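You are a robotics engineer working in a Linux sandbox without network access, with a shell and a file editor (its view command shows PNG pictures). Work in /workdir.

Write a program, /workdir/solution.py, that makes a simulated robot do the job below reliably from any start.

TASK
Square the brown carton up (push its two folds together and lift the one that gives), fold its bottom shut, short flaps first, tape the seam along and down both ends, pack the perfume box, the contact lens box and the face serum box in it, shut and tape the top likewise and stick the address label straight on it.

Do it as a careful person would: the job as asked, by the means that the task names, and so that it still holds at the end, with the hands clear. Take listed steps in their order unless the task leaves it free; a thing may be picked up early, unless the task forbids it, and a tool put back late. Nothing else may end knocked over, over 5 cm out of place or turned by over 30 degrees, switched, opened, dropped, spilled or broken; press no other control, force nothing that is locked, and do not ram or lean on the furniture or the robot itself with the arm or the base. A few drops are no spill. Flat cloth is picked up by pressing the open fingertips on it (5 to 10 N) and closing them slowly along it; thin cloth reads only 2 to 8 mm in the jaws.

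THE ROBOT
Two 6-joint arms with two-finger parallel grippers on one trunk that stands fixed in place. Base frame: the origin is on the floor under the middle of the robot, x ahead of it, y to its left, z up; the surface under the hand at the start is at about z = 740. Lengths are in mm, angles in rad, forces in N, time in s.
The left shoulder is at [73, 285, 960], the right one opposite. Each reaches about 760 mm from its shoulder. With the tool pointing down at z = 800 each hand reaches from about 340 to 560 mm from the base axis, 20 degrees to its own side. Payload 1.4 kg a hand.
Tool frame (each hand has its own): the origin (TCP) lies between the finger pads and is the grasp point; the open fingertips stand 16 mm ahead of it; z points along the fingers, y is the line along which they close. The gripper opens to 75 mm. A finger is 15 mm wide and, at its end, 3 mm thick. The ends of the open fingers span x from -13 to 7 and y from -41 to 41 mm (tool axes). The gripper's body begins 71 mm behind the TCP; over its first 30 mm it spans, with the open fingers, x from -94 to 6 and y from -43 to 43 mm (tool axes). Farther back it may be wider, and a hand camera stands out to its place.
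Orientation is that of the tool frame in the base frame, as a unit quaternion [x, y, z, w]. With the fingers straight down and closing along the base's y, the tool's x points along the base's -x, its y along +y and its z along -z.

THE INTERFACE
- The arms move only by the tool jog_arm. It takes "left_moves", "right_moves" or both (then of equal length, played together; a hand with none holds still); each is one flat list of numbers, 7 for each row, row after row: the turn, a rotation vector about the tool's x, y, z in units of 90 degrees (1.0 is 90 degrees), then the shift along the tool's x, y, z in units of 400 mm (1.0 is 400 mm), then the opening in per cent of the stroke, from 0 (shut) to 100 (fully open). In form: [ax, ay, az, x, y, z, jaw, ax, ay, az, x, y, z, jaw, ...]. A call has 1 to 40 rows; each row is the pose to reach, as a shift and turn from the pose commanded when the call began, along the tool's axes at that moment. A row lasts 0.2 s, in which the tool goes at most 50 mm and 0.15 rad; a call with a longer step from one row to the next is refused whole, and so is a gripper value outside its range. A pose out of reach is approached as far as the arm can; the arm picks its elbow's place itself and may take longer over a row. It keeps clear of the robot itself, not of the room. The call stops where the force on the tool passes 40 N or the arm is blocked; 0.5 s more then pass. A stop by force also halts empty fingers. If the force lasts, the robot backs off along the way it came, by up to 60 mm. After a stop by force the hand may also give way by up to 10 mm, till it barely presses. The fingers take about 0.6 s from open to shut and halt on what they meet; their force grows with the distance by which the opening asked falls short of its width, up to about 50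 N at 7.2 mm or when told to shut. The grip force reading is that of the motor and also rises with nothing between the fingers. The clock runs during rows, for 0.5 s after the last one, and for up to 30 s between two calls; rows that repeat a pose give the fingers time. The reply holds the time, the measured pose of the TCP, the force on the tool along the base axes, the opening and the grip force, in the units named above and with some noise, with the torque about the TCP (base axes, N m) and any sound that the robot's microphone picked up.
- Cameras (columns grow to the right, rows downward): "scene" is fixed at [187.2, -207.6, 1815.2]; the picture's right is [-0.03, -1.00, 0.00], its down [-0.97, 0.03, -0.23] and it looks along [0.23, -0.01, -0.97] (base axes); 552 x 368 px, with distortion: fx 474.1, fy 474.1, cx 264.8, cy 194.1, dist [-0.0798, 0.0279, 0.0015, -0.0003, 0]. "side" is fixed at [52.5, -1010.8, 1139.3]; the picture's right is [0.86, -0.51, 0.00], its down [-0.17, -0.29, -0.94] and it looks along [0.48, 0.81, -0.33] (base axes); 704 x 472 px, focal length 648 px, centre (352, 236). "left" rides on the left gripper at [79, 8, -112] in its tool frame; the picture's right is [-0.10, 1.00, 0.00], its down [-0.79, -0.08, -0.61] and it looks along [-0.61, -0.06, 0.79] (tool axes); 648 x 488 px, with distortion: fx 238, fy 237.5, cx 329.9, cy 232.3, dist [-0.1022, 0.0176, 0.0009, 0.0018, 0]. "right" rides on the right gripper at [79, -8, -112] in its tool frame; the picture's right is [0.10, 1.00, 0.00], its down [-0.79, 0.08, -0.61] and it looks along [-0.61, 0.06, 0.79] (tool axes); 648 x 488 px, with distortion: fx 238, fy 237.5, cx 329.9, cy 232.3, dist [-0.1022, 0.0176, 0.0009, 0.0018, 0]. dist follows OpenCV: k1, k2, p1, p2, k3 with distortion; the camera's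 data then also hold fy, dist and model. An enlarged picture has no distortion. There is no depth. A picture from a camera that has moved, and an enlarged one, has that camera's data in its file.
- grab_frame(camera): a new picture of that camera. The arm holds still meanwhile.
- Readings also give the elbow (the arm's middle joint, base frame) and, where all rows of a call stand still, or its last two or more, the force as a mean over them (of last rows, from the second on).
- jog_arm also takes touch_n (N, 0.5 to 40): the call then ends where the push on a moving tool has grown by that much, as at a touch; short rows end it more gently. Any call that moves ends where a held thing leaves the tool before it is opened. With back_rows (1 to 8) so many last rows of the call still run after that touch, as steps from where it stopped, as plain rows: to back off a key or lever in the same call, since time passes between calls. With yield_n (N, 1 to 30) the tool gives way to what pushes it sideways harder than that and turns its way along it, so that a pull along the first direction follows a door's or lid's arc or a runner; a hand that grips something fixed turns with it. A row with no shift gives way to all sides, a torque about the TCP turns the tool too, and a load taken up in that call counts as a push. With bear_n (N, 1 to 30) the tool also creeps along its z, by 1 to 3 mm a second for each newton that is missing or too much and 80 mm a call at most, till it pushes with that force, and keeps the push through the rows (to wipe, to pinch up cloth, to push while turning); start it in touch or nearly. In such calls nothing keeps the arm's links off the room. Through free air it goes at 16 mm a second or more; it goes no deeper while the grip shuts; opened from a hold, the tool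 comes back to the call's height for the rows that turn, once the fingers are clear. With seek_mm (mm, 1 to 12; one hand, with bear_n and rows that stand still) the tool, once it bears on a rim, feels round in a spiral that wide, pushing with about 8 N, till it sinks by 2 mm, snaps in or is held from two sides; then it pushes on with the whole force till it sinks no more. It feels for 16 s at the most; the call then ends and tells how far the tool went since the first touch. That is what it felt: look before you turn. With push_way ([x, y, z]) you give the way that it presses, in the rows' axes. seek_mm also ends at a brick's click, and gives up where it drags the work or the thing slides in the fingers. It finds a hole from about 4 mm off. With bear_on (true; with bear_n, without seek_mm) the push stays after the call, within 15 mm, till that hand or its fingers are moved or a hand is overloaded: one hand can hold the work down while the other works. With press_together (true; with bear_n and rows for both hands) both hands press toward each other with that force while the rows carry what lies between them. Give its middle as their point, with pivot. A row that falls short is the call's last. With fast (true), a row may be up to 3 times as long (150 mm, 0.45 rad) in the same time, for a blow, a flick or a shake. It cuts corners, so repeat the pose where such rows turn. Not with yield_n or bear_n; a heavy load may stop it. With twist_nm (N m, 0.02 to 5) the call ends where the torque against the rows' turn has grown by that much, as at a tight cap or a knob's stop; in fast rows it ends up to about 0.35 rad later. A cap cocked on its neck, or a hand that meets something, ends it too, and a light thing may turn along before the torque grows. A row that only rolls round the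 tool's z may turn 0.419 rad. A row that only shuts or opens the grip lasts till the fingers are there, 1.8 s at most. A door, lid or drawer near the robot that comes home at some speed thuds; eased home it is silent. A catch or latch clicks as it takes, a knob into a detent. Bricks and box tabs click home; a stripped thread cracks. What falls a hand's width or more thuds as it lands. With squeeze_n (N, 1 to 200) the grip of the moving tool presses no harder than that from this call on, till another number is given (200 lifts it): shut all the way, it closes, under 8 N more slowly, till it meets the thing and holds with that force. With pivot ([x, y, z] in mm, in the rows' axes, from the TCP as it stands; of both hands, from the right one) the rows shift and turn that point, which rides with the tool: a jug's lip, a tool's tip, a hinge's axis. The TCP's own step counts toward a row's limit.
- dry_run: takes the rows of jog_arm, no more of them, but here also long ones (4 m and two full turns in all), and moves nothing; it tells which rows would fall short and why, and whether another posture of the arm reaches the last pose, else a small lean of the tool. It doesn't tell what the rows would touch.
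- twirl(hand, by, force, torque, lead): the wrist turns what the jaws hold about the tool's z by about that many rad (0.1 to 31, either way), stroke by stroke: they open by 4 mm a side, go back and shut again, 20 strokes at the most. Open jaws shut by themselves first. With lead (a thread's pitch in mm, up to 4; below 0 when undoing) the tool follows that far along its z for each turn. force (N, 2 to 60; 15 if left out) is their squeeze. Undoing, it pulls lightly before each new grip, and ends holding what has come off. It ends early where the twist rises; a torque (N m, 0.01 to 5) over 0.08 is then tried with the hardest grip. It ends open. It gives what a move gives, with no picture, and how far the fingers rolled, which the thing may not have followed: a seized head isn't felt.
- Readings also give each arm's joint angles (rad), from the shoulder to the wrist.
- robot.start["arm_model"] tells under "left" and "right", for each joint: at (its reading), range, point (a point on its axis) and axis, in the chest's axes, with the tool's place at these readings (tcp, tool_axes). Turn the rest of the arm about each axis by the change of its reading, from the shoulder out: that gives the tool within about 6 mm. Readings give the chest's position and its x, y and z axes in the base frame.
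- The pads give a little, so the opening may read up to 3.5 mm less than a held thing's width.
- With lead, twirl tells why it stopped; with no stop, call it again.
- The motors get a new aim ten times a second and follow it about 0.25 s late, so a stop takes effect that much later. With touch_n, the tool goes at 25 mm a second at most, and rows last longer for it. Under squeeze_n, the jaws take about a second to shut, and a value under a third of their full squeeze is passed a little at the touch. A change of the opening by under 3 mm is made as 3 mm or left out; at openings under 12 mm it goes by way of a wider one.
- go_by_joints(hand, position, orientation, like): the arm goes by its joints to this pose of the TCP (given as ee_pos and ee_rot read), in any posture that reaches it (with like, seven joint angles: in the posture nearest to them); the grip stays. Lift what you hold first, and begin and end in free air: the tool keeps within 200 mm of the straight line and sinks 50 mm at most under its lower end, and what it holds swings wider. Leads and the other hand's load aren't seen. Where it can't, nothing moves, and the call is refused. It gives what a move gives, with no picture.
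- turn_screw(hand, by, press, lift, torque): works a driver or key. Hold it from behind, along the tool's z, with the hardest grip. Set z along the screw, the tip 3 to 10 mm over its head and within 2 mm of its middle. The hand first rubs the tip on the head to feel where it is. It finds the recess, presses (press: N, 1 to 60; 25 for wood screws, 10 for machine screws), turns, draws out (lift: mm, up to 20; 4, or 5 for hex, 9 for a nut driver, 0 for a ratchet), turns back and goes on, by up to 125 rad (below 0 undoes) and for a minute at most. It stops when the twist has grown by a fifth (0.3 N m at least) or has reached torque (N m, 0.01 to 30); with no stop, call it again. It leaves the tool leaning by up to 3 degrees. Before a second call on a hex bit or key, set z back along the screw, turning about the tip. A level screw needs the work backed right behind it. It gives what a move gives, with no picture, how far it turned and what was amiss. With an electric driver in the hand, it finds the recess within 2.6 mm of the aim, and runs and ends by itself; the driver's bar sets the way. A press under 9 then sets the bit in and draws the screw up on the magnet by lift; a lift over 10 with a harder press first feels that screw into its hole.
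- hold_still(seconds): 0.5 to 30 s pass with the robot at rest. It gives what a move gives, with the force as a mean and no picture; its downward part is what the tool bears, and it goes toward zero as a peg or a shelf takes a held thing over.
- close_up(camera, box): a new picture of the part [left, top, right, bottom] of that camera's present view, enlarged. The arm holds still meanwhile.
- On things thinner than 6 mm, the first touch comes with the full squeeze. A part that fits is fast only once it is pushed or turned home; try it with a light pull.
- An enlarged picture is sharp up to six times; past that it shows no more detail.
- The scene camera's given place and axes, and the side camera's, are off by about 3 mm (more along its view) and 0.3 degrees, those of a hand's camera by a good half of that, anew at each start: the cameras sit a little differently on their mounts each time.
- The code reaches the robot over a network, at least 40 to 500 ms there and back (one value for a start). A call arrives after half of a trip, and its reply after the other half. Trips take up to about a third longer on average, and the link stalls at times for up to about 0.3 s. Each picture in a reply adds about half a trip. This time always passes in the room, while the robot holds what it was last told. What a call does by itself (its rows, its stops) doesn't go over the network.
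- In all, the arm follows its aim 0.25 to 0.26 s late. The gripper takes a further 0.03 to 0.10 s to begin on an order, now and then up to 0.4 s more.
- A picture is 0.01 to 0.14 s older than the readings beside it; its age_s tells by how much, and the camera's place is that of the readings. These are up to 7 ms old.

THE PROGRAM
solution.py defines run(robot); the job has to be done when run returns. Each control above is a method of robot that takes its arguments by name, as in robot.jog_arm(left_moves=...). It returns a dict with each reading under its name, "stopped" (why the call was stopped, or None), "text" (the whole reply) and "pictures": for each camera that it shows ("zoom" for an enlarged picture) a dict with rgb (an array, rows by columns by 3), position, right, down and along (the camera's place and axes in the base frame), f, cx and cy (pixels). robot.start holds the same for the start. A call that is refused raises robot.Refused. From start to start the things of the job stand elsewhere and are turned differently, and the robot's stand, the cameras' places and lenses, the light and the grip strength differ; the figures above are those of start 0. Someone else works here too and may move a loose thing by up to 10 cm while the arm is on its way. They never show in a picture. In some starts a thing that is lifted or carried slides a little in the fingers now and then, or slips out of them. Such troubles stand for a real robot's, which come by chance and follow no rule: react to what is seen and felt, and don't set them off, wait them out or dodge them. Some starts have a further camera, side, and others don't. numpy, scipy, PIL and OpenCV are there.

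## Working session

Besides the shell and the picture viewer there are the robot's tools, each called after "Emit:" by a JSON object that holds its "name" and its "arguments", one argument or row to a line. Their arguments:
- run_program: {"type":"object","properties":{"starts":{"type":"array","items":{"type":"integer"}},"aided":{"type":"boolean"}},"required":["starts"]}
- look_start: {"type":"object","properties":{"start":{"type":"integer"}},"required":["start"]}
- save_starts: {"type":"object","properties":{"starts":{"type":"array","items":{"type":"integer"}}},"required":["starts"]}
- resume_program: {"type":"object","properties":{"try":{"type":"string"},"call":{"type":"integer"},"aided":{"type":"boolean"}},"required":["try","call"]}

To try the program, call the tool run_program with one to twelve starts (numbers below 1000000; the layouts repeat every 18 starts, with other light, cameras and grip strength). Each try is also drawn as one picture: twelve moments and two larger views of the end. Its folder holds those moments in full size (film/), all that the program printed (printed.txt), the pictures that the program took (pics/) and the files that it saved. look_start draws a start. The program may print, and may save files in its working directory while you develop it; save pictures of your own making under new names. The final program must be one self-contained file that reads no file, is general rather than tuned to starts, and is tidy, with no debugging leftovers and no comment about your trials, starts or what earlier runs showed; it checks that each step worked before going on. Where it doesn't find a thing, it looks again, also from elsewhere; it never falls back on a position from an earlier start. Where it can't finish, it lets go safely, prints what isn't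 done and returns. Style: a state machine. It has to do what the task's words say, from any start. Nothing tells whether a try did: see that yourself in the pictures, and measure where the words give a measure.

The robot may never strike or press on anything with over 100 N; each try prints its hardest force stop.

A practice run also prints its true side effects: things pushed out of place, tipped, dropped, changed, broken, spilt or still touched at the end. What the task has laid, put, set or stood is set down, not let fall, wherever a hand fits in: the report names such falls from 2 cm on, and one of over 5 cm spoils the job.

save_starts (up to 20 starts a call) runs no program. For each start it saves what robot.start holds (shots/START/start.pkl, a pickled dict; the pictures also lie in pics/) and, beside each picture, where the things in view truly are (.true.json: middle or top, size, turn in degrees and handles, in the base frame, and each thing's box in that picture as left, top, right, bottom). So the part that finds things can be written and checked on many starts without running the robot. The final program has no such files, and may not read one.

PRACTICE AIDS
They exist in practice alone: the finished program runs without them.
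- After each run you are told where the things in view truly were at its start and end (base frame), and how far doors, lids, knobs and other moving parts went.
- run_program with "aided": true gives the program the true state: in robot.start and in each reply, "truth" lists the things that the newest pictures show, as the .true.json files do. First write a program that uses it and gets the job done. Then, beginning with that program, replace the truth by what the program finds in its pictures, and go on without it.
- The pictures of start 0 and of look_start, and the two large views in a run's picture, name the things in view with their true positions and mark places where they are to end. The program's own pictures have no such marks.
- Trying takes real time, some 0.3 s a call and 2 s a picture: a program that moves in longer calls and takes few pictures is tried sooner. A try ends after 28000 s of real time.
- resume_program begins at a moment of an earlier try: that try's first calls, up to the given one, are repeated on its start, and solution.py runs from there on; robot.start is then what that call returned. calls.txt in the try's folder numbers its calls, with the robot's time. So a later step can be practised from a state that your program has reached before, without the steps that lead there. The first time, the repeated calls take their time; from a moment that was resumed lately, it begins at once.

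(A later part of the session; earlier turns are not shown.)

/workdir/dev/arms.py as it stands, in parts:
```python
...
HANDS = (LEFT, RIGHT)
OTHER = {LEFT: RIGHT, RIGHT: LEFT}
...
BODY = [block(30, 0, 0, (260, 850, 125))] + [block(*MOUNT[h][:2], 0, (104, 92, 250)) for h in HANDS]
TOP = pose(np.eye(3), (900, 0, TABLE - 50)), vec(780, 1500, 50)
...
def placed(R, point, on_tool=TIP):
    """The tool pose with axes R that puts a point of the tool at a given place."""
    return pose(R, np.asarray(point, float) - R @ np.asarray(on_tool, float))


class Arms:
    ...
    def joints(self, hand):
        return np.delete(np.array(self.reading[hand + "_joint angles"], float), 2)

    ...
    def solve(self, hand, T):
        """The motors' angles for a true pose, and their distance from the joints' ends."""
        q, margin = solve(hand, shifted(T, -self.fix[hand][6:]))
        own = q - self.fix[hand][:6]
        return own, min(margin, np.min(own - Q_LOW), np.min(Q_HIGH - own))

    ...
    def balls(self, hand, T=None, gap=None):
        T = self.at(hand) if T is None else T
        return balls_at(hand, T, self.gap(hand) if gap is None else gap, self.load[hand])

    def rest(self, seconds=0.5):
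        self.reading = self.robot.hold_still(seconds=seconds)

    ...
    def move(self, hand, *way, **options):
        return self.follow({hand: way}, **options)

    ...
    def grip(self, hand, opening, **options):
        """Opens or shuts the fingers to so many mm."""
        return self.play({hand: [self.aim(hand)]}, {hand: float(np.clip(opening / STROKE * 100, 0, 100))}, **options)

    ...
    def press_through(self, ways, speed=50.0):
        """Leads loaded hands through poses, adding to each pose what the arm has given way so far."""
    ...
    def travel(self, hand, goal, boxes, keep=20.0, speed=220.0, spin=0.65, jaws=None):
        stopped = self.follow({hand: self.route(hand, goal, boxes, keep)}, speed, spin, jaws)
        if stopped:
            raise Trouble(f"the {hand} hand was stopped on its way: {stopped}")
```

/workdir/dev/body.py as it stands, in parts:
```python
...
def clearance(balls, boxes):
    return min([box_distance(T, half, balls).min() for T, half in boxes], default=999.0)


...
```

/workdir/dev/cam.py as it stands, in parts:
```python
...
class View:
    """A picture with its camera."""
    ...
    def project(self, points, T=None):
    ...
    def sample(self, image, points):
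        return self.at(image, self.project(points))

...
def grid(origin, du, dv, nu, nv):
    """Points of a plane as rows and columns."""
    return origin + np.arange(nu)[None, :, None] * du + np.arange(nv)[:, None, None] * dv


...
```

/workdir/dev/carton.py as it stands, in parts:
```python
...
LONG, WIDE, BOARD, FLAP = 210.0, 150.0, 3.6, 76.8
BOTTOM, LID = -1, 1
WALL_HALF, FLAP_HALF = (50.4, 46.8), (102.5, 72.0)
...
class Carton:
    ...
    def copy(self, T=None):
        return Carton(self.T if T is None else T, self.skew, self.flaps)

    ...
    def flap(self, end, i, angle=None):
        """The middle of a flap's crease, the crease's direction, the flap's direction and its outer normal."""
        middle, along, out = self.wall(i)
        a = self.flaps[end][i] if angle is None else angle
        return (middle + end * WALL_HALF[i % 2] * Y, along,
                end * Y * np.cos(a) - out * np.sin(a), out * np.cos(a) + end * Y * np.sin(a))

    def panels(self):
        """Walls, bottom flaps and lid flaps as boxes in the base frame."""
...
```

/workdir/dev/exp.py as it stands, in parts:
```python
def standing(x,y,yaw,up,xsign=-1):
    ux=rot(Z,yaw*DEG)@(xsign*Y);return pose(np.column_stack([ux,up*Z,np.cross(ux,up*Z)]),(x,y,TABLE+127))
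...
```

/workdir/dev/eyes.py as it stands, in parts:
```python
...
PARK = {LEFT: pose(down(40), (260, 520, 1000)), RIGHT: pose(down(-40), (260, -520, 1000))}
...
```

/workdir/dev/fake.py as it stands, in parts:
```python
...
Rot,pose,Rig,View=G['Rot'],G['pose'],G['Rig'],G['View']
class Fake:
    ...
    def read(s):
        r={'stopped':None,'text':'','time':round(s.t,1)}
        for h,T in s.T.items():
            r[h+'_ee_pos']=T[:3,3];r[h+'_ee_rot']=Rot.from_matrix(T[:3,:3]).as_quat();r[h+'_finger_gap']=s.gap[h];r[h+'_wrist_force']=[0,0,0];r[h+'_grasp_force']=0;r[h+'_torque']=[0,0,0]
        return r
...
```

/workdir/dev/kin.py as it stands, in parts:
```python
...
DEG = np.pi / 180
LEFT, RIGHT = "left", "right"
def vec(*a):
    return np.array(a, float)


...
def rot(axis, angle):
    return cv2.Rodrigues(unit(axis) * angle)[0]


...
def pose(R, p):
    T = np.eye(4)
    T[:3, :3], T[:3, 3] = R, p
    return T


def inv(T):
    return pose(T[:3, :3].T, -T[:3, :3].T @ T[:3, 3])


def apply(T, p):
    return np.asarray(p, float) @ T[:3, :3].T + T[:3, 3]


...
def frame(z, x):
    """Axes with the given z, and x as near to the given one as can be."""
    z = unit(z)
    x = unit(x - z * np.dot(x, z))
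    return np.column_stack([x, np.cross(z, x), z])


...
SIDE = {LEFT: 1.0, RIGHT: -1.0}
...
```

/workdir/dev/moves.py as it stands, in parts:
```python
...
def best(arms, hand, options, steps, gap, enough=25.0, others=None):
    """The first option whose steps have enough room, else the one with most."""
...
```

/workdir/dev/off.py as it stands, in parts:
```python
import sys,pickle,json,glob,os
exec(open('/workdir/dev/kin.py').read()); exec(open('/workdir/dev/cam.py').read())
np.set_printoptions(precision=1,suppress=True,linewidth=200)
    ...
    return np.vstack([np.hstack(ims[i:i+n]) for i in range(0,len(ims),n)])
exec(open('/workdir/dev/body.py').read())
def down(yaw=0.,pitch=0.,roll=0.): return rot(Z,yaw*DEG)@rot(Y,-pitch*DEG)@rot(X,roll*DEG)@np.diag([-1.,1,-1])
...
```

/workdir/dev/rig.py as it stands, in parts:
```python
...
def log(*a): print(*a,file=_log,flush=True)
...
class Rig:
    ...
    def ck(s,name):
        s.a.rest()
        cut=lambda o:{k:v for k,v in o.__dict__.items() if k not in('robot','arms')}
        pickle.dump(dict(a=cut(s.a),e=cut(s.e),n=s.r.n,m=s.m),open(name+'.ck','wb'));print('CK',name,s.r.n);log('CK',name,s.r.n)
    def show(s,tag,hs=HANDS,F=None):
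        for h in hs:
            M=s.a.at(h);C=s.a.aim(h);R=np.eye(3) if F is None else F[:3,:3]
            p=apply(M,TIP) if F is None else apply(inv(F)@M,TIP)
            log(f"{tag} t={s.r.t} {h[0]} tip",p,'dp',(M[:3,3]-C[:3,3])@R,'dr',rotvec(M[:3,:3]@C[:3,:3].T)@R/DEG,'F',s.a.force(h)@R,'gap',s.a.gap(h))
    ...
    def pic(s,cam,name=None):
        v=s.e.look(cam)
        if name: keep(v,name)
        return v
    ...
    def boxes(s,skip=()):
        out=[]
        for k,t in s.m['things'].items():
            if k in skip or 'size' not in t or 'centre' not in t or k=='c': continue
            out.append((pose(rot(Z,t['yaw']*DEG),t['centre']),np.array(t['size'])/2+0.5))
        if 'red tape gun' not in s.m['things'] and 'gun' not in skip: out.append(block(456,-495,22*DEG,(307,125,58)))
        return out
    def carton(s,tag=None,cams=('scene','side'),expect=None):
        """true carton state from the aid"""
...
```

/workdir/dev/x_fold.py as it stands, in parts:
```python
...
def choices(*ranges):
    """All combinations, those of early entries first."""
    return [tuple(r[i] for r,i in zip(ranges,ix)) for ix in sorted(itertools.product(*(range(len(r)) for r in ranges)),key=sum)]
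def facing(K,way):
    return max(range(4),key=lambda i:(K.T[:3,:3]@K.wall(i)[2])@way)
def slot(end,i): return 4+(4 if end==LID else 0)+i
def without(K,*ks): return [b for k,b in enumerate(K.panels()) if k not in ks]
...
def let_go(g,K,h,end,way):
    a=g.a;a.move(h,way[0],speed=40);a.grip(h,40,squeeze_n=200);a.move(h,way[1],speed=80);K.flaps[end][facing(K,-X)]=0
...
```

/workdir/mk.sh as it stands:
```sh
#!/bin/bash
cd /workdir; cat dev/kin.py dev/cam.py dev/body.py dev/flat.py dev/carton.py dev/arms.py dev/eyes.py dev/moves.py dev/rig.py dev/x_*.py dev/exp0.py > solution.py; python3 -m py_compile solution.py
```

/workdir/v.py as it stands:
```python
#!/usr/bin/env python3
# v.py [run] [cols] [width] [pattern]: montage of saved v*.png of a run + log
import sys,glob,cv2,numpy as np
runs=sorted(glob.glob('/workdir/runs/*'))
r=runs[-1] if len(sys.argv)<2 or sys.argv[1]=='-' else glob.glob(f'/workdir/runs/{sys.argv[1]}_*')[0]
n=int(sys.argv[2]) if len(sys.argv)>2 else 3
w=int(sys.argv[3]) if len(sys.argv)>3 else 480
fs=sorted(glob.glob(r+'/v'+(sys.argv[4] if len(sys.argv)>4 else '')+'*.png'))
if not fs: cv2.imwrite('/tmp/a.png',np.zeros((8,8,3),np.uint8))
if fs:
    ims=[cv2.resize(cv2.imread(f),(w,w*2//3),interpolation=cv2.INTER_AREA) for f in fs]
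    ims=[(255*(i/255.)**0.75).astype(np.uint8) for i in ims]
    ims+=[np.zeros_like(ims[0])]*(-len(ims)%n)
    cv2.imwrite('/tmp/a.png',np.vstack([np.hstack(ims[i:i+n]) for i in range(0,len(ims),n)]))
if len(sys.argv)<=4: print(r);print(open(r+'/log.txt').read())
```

```bash
cd /workdir && ./v.py - 2 600 '00[1-4]'; cut -c1-170 runs/040_start8/log.txt
```

```text
start t=0 at [ 364.7 -126.3  866.4] x [   7 -100    0] y [   0    0 -100] skew 87 B [-5 87 -2 87] L [0 0 1 0] e1 bt
free t=353.2 at [ 364.8 -126.2  866.4] x [   7 -100    0] y [   0    0 -100] skew 87 B [-5 87 -2 87] L [0 0 1 0] e1 rt
long left (55, -10, 0) 12
long right (35, 15, 0) 12
0 t=362.3 l tip [ 446.6 -123.9  962. ] dp [5.1 0.5 0.8] dr [ 0.  -0.9  0.2] F [ 9.8 -3.9  2.5] gap 0.0
0 t=362.3 r tip [ 283.7 -130.6  961.9] dp [-3.4 -0.2 -0.8] dr [-0.1  1.4 -0.4] F [-6.4 -0.3 -0.6] gap 0.0
   t=362.3 at [ 360.  -127.4  866.4] x [   8 -100    0] y [   0    0 -100] skew 88 B [ 2 87  5 87] L [0 0 1 0] e1 rt
12 t=363.7 l tip [ 439.2 -122.5  962.1] dp [11.   2.   0.1] dr [ 0.2 -2.7  0.7] F [11.4 -3.1  2.1] gap 0.0
12 t=363.7 r tip [ 288.7 -131.1  960.5] dp [-10.7  -2.4  -3.4] dr [-0.1  3.5 -0.3] F [-7.2 -0.7 -1.3] gap 0.0
   t=363.7 at [ 362.  -126.3  866.5] x [ 10 -99   0] y [   0    0 -100] skew 88 B [ 4 88 12 86] L [0 0 1 0] e1 rt
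24 t=365.1 l tip [ 431.2 -124.   960.6] dp [18.4  2.6  0.4] dr [ 0.2 -4.8  1.4] F [14.4 -2.   1.3] gap 0.0
24 t=365.1 r tip [ 293.5 -130.2  956.8] dp [-22.5  -4.3  -7.3] dr [-0.4  6.4 -0.2] F [-10.4  -2.3   1.9] gap 0.0
   t=365.1 at [ 362.4 -126.3  866.8] x [ 10 -99   0] y [   0    0 -100] skew 88 B [10 88 18 86] L [0 0 1 0] e1 rt
36 t=367.0 l tip [ 428.7 -124.9  959.9] dp [31.8  0.6  4.3] dr [-0.3 -8.5  2.6] F [14.8 -1.2  2.9] gap 0.0
36 t=367.0 r tip [ 302.2 -129.2  953.8] dp [-34.5  -3.3 -10.1] dr [ 0.1  9.4 -0.1] F [-10.   -1.6   7.4] gap 0.0
   t=367.0 at [ 363.5 -126.3  866.4] x [  10 -100    0] y [   0    0 -100] skew 88 B [23 88 22 87] L [-1  0  1  0] e1 rt
48 t=368.8 l tip [ 416.9 -124.4  954.5] dp [41.5 -5.   7.8] dr [ -1.7 -11.4   3.2] F [13.5 -2.7  2.4] gap 0.0
48 t=368.8 r tip [ 317.7 -129.1  947.6] dp [-39.2   2.1 -12.9] dr [ 1.3 11.2  0.6] F [-9.1  0.7  3.9] gap 0.0
   t=368.8 at [ 363.4 -126.5  866.4] x [  10 -100    0] y [   0    0 -100] skew 88 B [50 88 38 88] L [0 0 1 0] e1 lt
60 t=370.7 l tip [ 365.6 -112.6  938.1] dp [ 9.  -2.9  2.6] dr [-0.7 -2.6  0.4] F [-3.9  4.  -1. ] gap 0.0
60 t=370.7 r tip [ 363.7 -138.4  955.6] dp [-6.7  2.4  0. ] dr [0.9 1.9 0.7] F [-4.6 -1.   4.5] gap 0.0
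   t=370.7 at [ 420.9 -118.7  866.4] x [ 34 -94   0] y [   0    0 -100] skew 89 B [25 88 32 86] L [0 0 1 0] e1 rt
72 t=372.9 l tip [ 381.4 -110.7  933.5] dp [-3.8 -1.7  5.1] dr [-0.7  1.7 -0.1] F [ 0.6 -0.4  5. ] gap 0.0
72 t=372.9 r tip [ 343.  -144.1  933. ] dp [ 1.3 -0.2  1.7] dr [-0.2 -0.5  0.1] F [-1.3  0.3 -0.3] gap 0.0
   t=372.9 at [ 420.6 -119.7  866.4] x [ 35 -94   0] y [   0    0 -100] skew 89 B [32 88 28 86] L [0 0 1 0] e1 rt
82 t=374.2 l tip [ 394.6 -111.   929.6] dp [-2.  -3.8 10.1] dr [-1.9  1.  -0.4] F [-3.3  3.7  8.8] gap 0.0
82 t=374.2 r tip [ 336.2 -144.4  924.8] dp [ 0.8 -0.5  2.1] dr [-0.3 -0.5 -0.1] F [-1.   1.4  2.3] gap 0.0
   t=374.2 at [ 420.5 -121.1  866.4] x [ 35 -94   0] y [   0    0 -100] skew 90 B [42 88 20 86] L [1 0 1 0] e1 rt
90 t=375.6 l tip [ 396.2 -112.5  928.1] dp [ 2.1 -7.4 20.4] dr [-3.5 -0.6 -0.7] F [-0.9  5.9 17.6] gap 0.0
90 t=375.6 r tip [ 335.9 -144.5  916.6] dp [-0.4 -1.   1. ] dr [-0.1  0.3 -0.1] F [1.8 0.5 2. ] gap 0.0
   t=375.6 at [ 420.8 -121.9  866.4] x [ 35 -94   0] y [   0    0 -100] skew 90 B [43 88 19 86] L [1 0 1 0] e1 rt
10 s t=386.8 at [ 420.7 -122.   866.4] x [ 35 -94   0] y [   0    0 -100] skew 90 B [43 88 19 86] L [1 0 1 0] e1 rt
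folded t=389.3 at [ 422.8 -120.3  866.4] x [ 33 -94   0] y [   0    0 -100] skew 90 B [23 87 24 85] L [0 0 1 0] e1 rt
end t=399.2 at [ 422.5 -120.4  866.5] x [ 33 -94   0] y [   0    0 -100] skew 90 B [23 87 24 85] L [0 0 1 0] e1 bb lb bt lt
CK h 333
none [-0.3  0.6 -0.7]
none [ 0.3 -0.8 -0.4]
none [-0.3  0.8 -0.4]
none [-0.2 -0.9 -0.3]
{'name': 'red tape gun', 'centre': [456.0, -495.0, 769.0], 'size': [307.0, 125.0, 58.0], 'yaw': 22.0, 'tilt': 0, 'foot_top_z': [740.0, 798.0], 'handles': [[375.0, -546.0,
```

View /tmp/a.png

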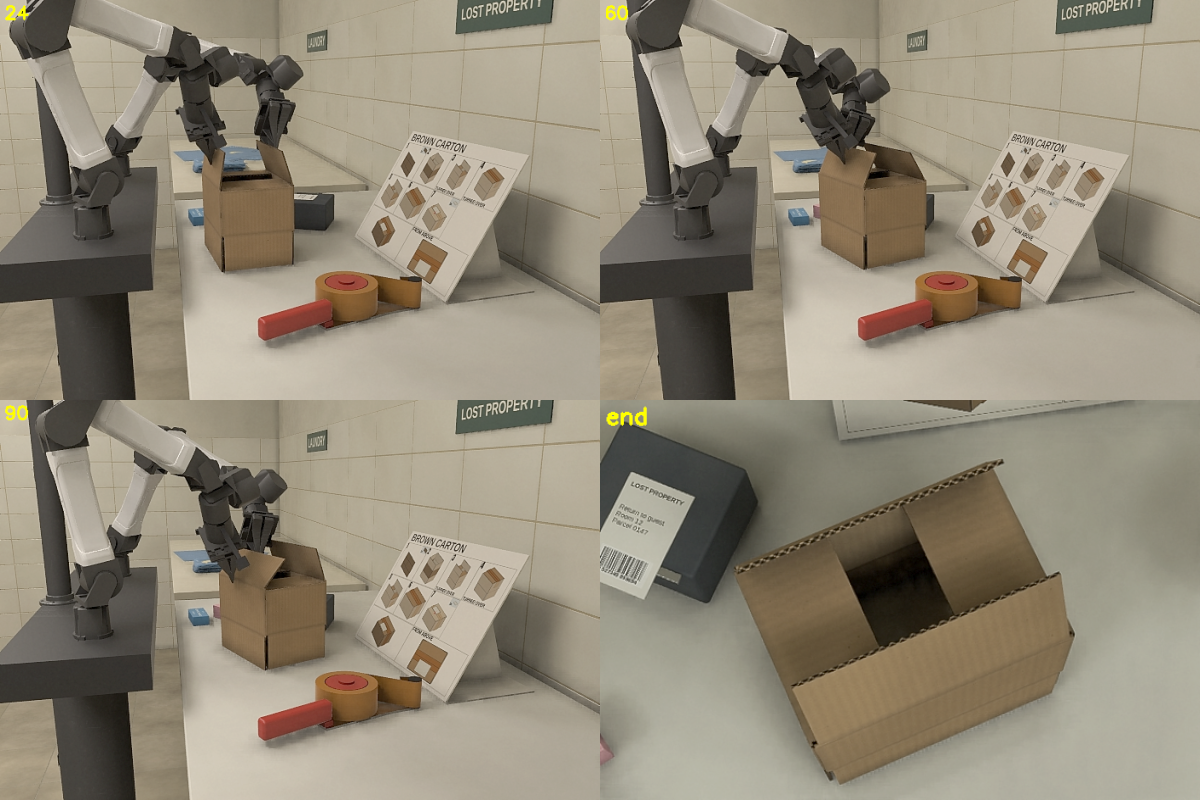

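```bash
cd /workdir
./v.py - 3 640 '*gun'; tail -1 runs/040_start8/log.txt
```

```text
{'name': 'red tape gun', 'centre': [456.0, -495.0, 769.0], 'size': [307.0, 125.0, 58.0], 'yaw': 22.0, 'tilt': 0, 'foot_top_z': [740.0, 798.0], 'handles': [[375.0, -546.0, 769.0]]}
```

View /tmp/a.png

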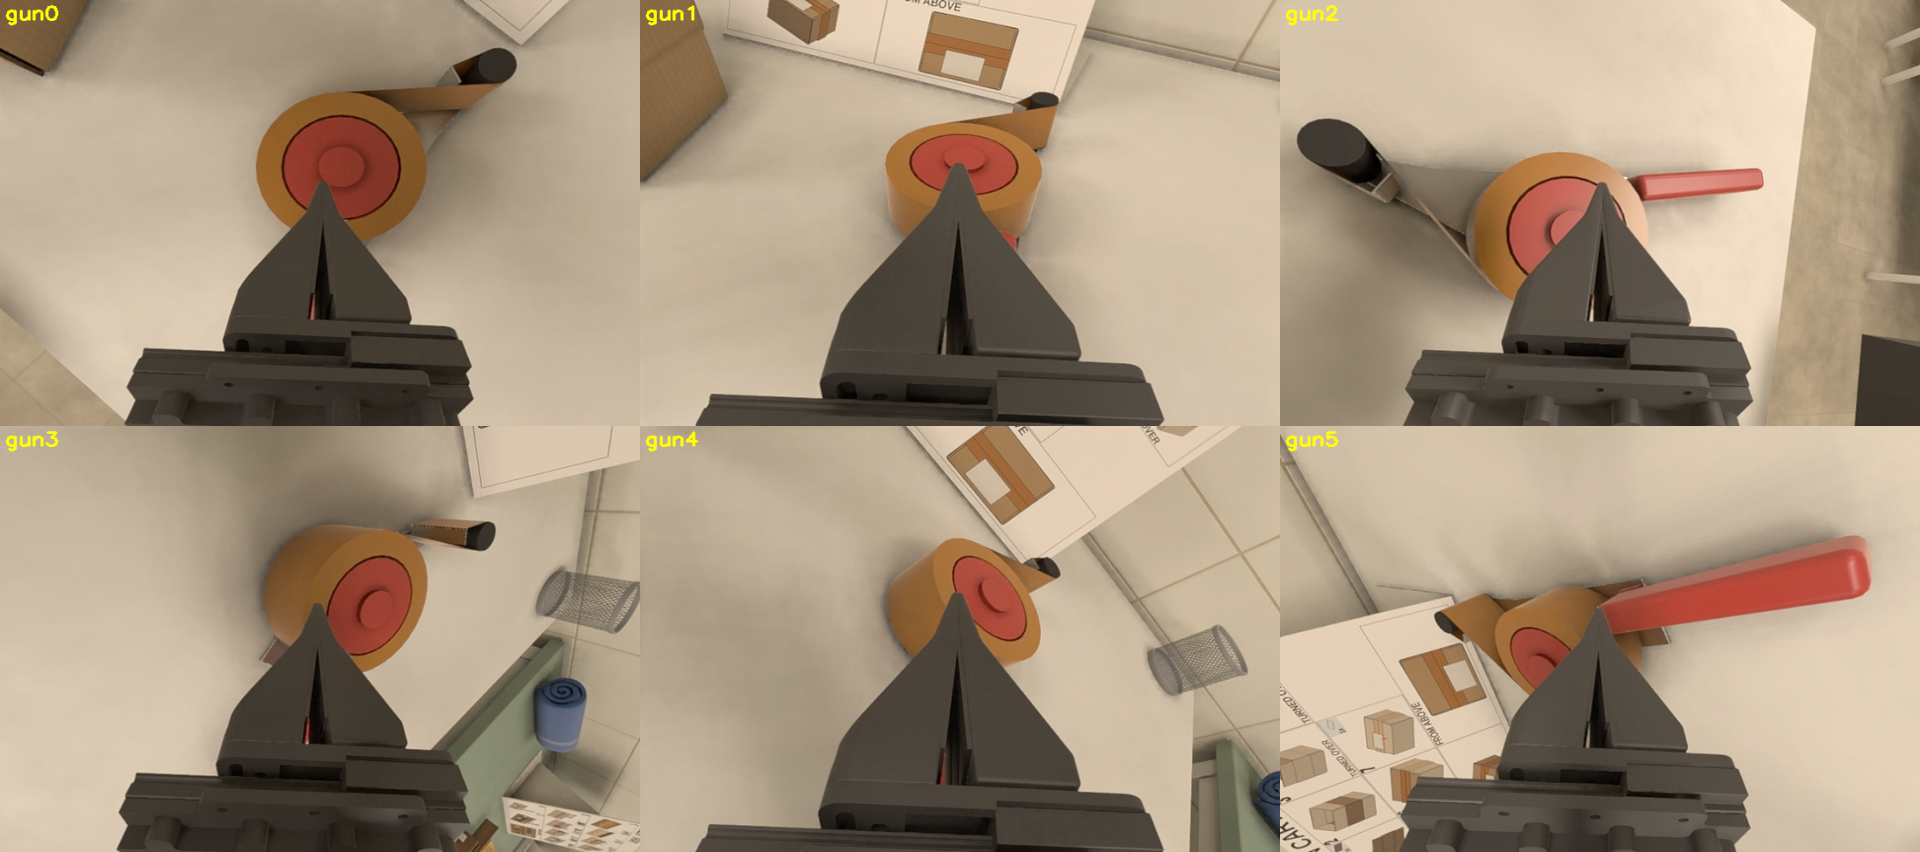

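```bash
cd /workdir && cat dev/off.py && cat > /tmp/g.py <<'EOF'
import sys;sys.path.insert(0,'/workdir/dev')
exec(open('/workdir/dev/kin.py').read()+open('/workdir/dev/cam.py').read()+open('/workdir/dev/body.py').read())
import pickle
S=pickle.load(open('/workdir/runs/040_start8/gun.pkl','rb'))
G=pose(rot(Z,22*DEG),(456,-495,740))
views=[]
for p,Tt,Tr in S:
    v=View(p,white=np.ones(3)*200);v.T=Tt@inv(Tr)@v.T;views.append(v)
def plan(v,z,x0=-160,x1=165,y0=-70,y1=70,k=3):
    P=apply(G,grid(vec(x0,y1,z),X/k,-Y/k,int((x1-x0)*k),int((y1-y0)*k)))
    im=v.sample(v.rgb,P)[:,:,::-1].copy()
    for x in range(-160,170,20):
        cv2.line(im,(int((x-x0)*k),0),(int((x-x0)*k),im.shape[0]),(255,255,0),1);cv2.putText(im,str(x),(int((x-x0)*k)+2,12),0,.4,(0,0,0))
    for y in range(-60,70,20):
        cv2.line(im,(0,int((y1-y)*k)),(im.shape[1],int((y1-y)*k)),(255,255,0),1);cv2.putText(im,str(y),(2,int((y1-y)*k)-2),0,.4,(0,0,0))
    return im
if __name__=='__main__':
    for v in views: print(v.size,apply(inv(G),v.T[:3,3]).round())
    cv2.imwrite('/tmp/a.png',np.vstack([np.hstack([plan(views[0],54),plan(views[2],54)]),np.hstack([plan(views[3],54),plan(views[1],54)]),np.hstack([plan(views[5],42),plan(views[2],42)])]))
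EOF
python3 /tmp/g.py
```

```text
import sys,pickle,json,glob,os
exec(open('/workdir/dev/kin.py').read()); exec(open('/workdir/dev/cam.py').read())
np.set_printoptions(precision=1,suppress=True,linewidth=200)
from PIL import Image
def loadpic(path):
    d=json.load(open(path.replace('.png','.json')));d['rgb']=np.array(Image.open(path).convert('RGB'));return d
def truth(i):
    T={}
    for f in glob.glob(f'/workdir/shots/{i}/pics/*.true.json'):
        for t in json.load(open(f))['things']: T[t['name']]=t
    return T
def save(name,rgb): cv2.imwrite(name,np.ascontiguousarray(rgb[:,:,::-1]))
def tile(ims,n,size=None):
    if size: ims=[cv2.resize(i,size,interpolation=cv2.INTER_AREA) for i in ims]
    ims=list(ims)+[np.zeros_like(ims[0])]*(-len(ims)%n)
    return np.vstack([np.hstack(ims[i:i+n]) for i in range(0,len(ims),n)])
exec(open('/workdir/dev/body.py').read())
def down(yaw=0.,pitch=0.,roll=0.): return rot(Z,yaw*DEG)@rot(Y,-pitch*DEG)@rot(X,roll*DEG)@np.diag([-1.,1,-1])
def tip(R,p,off=(0,0,16)): return pose(R,np.array(p,float)-R@np.array(off,float))
exec(open('/workdir/dev/flat.py').read())
exec(open('/workdir/dev/arms.py').read());exec(open('/workdir/dev/eyes.py').read())
exec(open('/workdir/dev/carton.py').read())
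exec(open('/workdir/dev/moves.py').read())
(648, 488) [ -0.   1. 264.]
(648, 488) [-212.    4.  254.]
(648, 488) [111.   0. 237.]
(648, 488) [  1. 166. 199.]
(648, 488) [-208.  139.  214.]
(648, 488) [-157.  -65.  193.]
```

View /tmp/a.png

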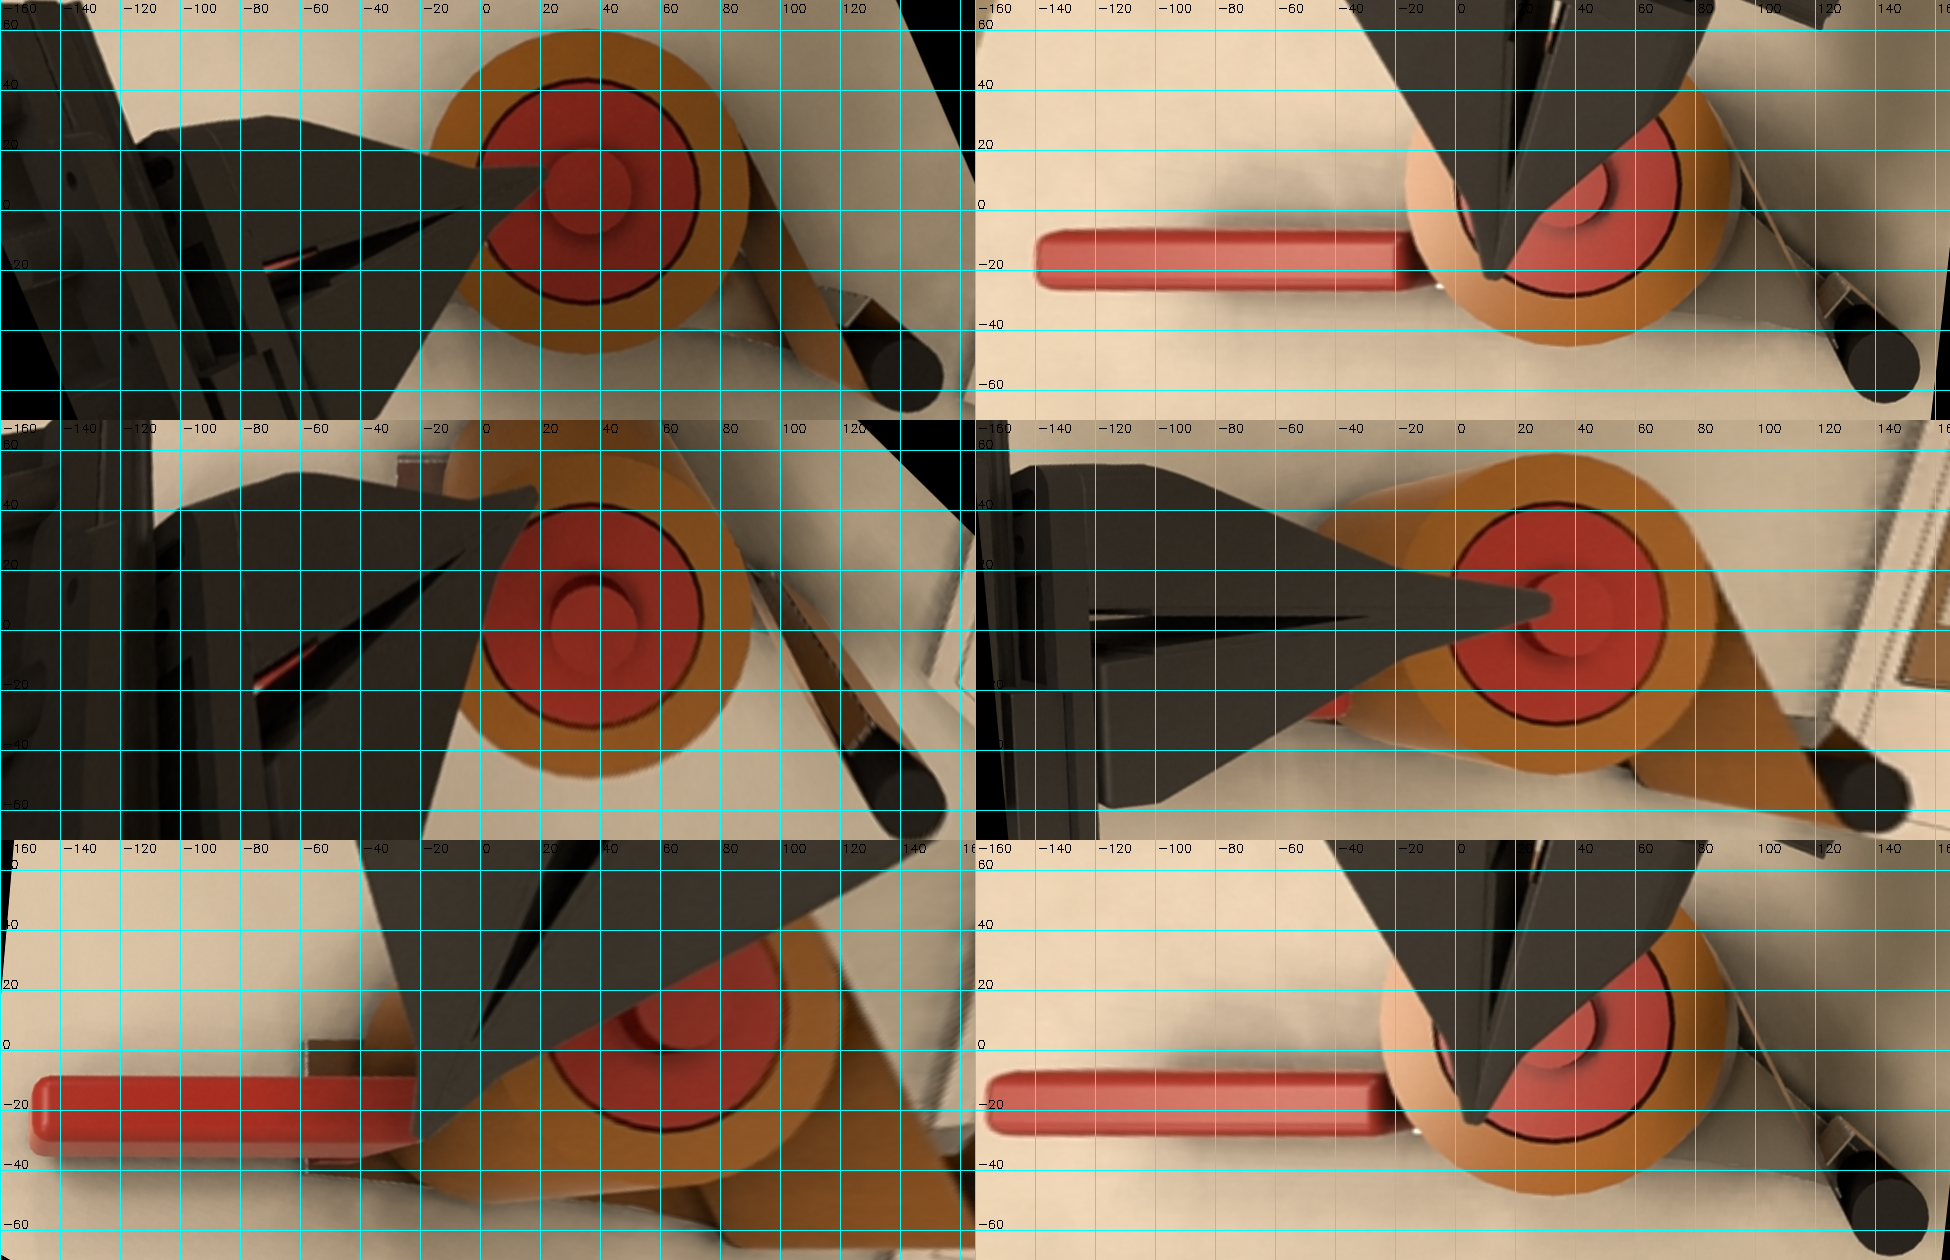

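```bash
cd /workdir && cat > /tmp/g2.py <<'EOF'
exec(open('/tmp/g.py').read().split("if __name__")[0])
ims=[]
for i in(0,2,3):
    v=views[i];c=v.project(apply(G,(130,-38,40))).astype(int);r=75
    im=cv2.copyMakeBorder(v.rgb,100,100,100,100,0)[c[1]-r+100:c[1]+r+100,c[0]-r+100:c[0]+r+100,::-1]
    ims.append((255*(cv2.resize(im,(600,600),interpolation=cv2.INTER_CUBIC)/255.)**.6).astype(np.uint8))
top=np.hstack(ims)
low=np.hstack([(255*(plan(views[i],54,90,165,-70,-5,8)/255.)**.6).astype(np.uint8) for i in(0,2,3)])
cv2.imwrite('/tmp/a.png',np.vstack([top,low]))
EOF
python3 /tmp/g2.py
```

```text
(no output)
```

View /tmp/a.png

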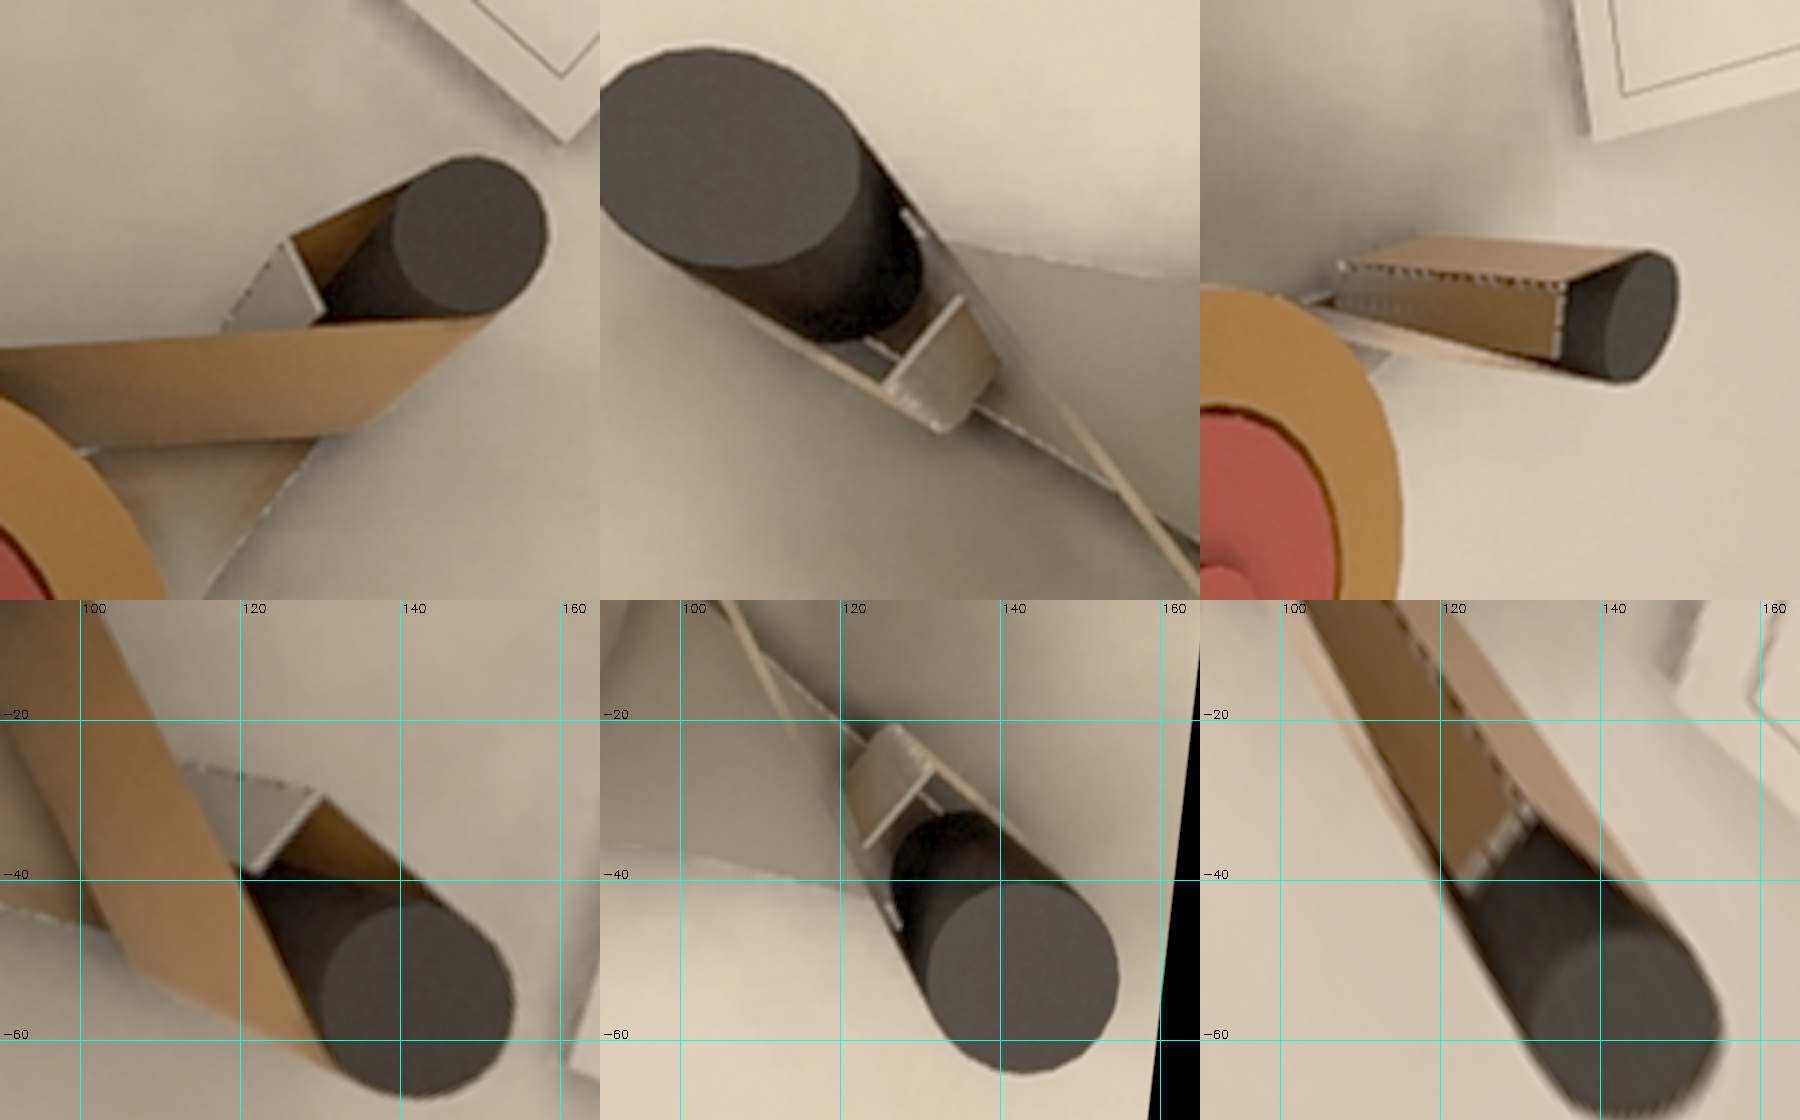

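```bash
cd /workdir
python3 - <<'EOF'
s=open('dev/x_fold.py').read()
s+='''def corner(K,end,i,h,o,th,back=0):
    lean,sx=o[:2];crease,along,way,out=K.flap(end,i,th*DEG);own=along*np.sign((K.T[:3,:3]@along)[1])*SIDE[h]
    z=-way*np.cos(lean*DEG)-own*np.sin(lean*DEG);x=way*np.sin(lean*DEG)-own*np.cos(lean*DEG)
    return K.T@placed(frame(z,sx*x),crease+way*56+own*(FLAP_HALF[0]-22),(0,0,10+back))
def corner_steps(K,end,i,h,boxes,goal):
    b0=K.flaps[end][i]/DEG;rest=without(K,slot(end,i))
    return lambda o:[(corner(K,end,i,h,o,b0,45),boxes,rest)]+[(corner(K,end,i,h,o,t),boxes+rest,[]) for t in np.linspace(b0,goal,4)]+[(corner(K,end,i,h,o,45,45),boxes,rest)]
'''
open('dev/x_fold.py','w').write(s)
EOF
cat > dev/exp0.py <<'EOF'
def run(robot):
    g=Rig(robot,('037','s'));a=g.a;boxes=[];K=g.carton('start')
    for name,x,y,z in(('S',365,-126,867),('S',420,-126,867),('S',420,-190,867),('U',365,-126,792),('U',420,-190,792)):
      K.T=standing(x,y,0,-1);K.T[2,3]=z;K.skew=np.pi/2;K.flaps[BOTTOM][:]=(0,87*DEG,0,87*DEG)
      if name=='U': K.flaps[LID][:]=np.pi/2
      for h in HANDS:
        for w in(X,-X):
            i=facing(K,w);out=[]
            for sx in(1,-1):
              for lean in(30,45,60,75,90):
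                st=corner_steps(K,BOTTOM,i,h,boxes,76)((lean,sx))
                out.append(f"{min(a.solve(h,s[0])[1] for s in st)/DEG:4.0f}/{min(clearance(a.balls(h,s[0],4),s[1]+s[2]+BODY+[TOP]) for s in st):<3.0f}")
            log(name,x,y,h[0],'far ' if w[0]>0 else 'near',*out)
EOF
./mk.sh && python3 dev/fake.py
```

```text
S 365 -126 l far    -5/2     -7/4    -14/3    -31/1    -62/-3   -19/-22   21/-12   14/-8     9/3      4/2  
S 365 -126 l near  -57/2    -26/4    -41/3    -62/1    -62/-3   -57/-22  -48/-12    5/-8    10/3     10/2  
S 365 -126 r far     0/2      2/4     -3/3    -17/1    -46/-3    -8/-22   -5/-12   -9/-8   -60/3    -62/2  
S 365 -126 r near  -40/2    -33/4    -26/3    -20/1    -19/-3   -55/-22  -47/-12  -40/-8   -35/3    -62/2  
S 420 -126 l far    -2/2     -3/4    -10/3    -27/1    -62/-3   -38/-22  -12/-12   20/-8    16/3     12/2  
S 420 -126 l near  -60/2    -55/4    -29/3    -59/1    -62/-3   -78/-22  -56/-12  -27/-8     8/3     17/2  
S 420 -126 r far    -7/2     -6/4    -11/3    -27/1    -64/-3   -15/-22  -13/-12  -18/-8   -54/3    -76/2  
S 420 -126 r near  -65/2    -46/4    -36/3    -29/1    -28/-3   -67/-22  -67/-12  -61/-8   -47/3    -62/2  
S 420 -190 l far   -25/2    -11/4    -19/3    -35/1    -62/-3   -52/-22  -27/-12   20/-8    21/3     17/2  
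S 420 -190 l near  -57/2    -46/4    -60/3    -59/1    -62/-3   -96/-22  -69/-12    4/-8    14/3     23/2  
S 420 -190 r far   -19/2    -23/4    -34/3    -53/1    -75/-3   -27/-22  -32/-12  -42/-8   -59/3    -85/2  
S 420 -190 r near  -68/2    -52/4    -42/3    -34/1    -34/-3   -68/-22  -69/-12  -70/-8   -54/3    -62/2  
U 365 -126 l far    -5/2     -7/4    -14/3    -31/1    -62/-3    14/-22    2/-12   -5/-8    -8/3    -10/2  
U 365 -126 l near  -51/2    -21/4    -41/3    -62/1    -62/-3   -52/-22  -40/-12    5/-8    10/3     -7/2  
U 365 -126 r far   -18/2     -3/4     10/3     -6/1    -39/-3   -35/-22  -29/-12   -9/-8   -60/3    -62/2  
U 365 -126 r near  -31/2    -24/4    -16/3    -10/1     -9/-3   -47/-22  -38/-12  -31/-8   -34/3    -62/2  
U 420 -190 l far    -9/2    -11/4    -19/3    -35/1    -62/-3   -35/-22    3/-12   11/-8     8/3      6/2  
U 420 -190 l near  -55/2    -38/4    -60/3    -59/1    -62/-3   -96/-22  -68/-12    5/-8    14/3      6/2  
U 420 -190 r far     3/2     -3/4    -15/3    -44/1    -67/-3   -12/-22   -4/-12  -31/-8   -54/3    -77/2  
U 420 -190 r near  -60/2    -45/4    -34/3    -26/1    -26/-3   -60/-22  -61/-12  -61/-8   -48/3    -62/2  

cpu 0.7 sim 0
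```

```bash
cd /workdir && python3 - <<'EOF'
s=open('dev/x_fold.py').read()
s+='''def roll_down(g,K,end,i,boxes,goal=78,h=LEFT):
    a=g.a;b0=K.flaps[end][i]/DEG
    o,v=best(a,h,choices((75,68,82,90),(-1,)),corner_steps(K,end,i,h,boxes,goal),4,2.5,a.balls(OTHER[h]));log('corner',i,o,v)
    at=lambda t,back=0:corner(K,end,i,h,o,t,back)
    a.grip(h,30,squeeze_n=200);a.travel(h,at(b0,45),boxes+K.panels(),keep=10);a.move(h,at(b0),speed=60);a.grip(h,0,squeeze_n=35)
    for t in(12,24,36,48,60,70,goal,goal):
        a.press_through({h:[at(t)]});g.show(f'{t}',[h])
        if t in(24,48,70): g.carton('  ');g.joints('   ',h)
    a.rest(8);g.carton('8 s');g.pic('side','rolled')
    a.press_through({h:[at(65),at(55),at(48)]});a.move(h,at(45),speed=40);a.grip(h,22,squeeze_n=200);a.move(h,at(45,45),speed=60)
    K.flaps[end][i]=45*DEG
    return g.carton('rolled',expect=K)
def straddle(K,end,s,up,lean=35,pitch=0):
    left=K.T[:3,0]*np.sign(K.T[1,0]);far=np.cross(left,Z)
    R=rot(left,-pitch*DEG)@frame(-Z*np.cos(lean*DEG)-left*np.sin(lean*DEG),left)
    return placed(R,K.T[:3,3]+s*left+(WALL_HALF[0]+BOARD/2+up)*Z,(5,0,16))
def flatten(g,K,end,boxes,s=-20):
    a=g.a;h=LEFT
    o,v=best(a,h,choices((35,45,25),(0,)),lambda o:[(straddle(K,end,s,u,*o),boxes,[]) for u in(70,0)],75,12);log('flatten',o,v)
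    a.grip(h,75);a.travel(h,straddle(K,end,s,75,*o),boxes+K.panels(),keep=10)
    for u,gap in((40,75),(28,72),(18,62),(9,50),(3,40),(0,36)):
        a.jaw[h]=gap/.75;a.press_through({h:[straddle(K,end,s,u,*o)]});g.show(f'u{u}',[h]);g.carton('  ')
    for i in(0,2): K.flaps[end][i]=90*DEG
    g.pic('side','flat');return g.carton('flat',expect=K)
'''
open('dev/x_fold.py','w').write(s)
EOF
cat > dev/exp0.py <<'EOF'
def run(robot):
    g=Rig(robot,('037','s'));a=g.a;boxes=g.boxes();K=g.carton('start')
    let_go(g,K,RIGHT,BOTTOM,g.m['way']);a.travel(RIGHT,PARK[RIGHT],boxes+K.panels());K=g.carton('free',expect=K)
    for w in(X,-X): K=roll_down(g,K,BOTTOM,facing(K,w),boxes)
    g.ck('h');K=flatten(g,K,BOTTOM,boxes);g.ck('i')
EOF
./mk.sh && python3 dev/fake.py | grep -v dq
```

```text
corner 2 (75, -1) 0.8224482751681412
corner 0 (68, -1) 1.5550707765069722
flatten (45, 0) 12

cpu 0.5 sim 84
```

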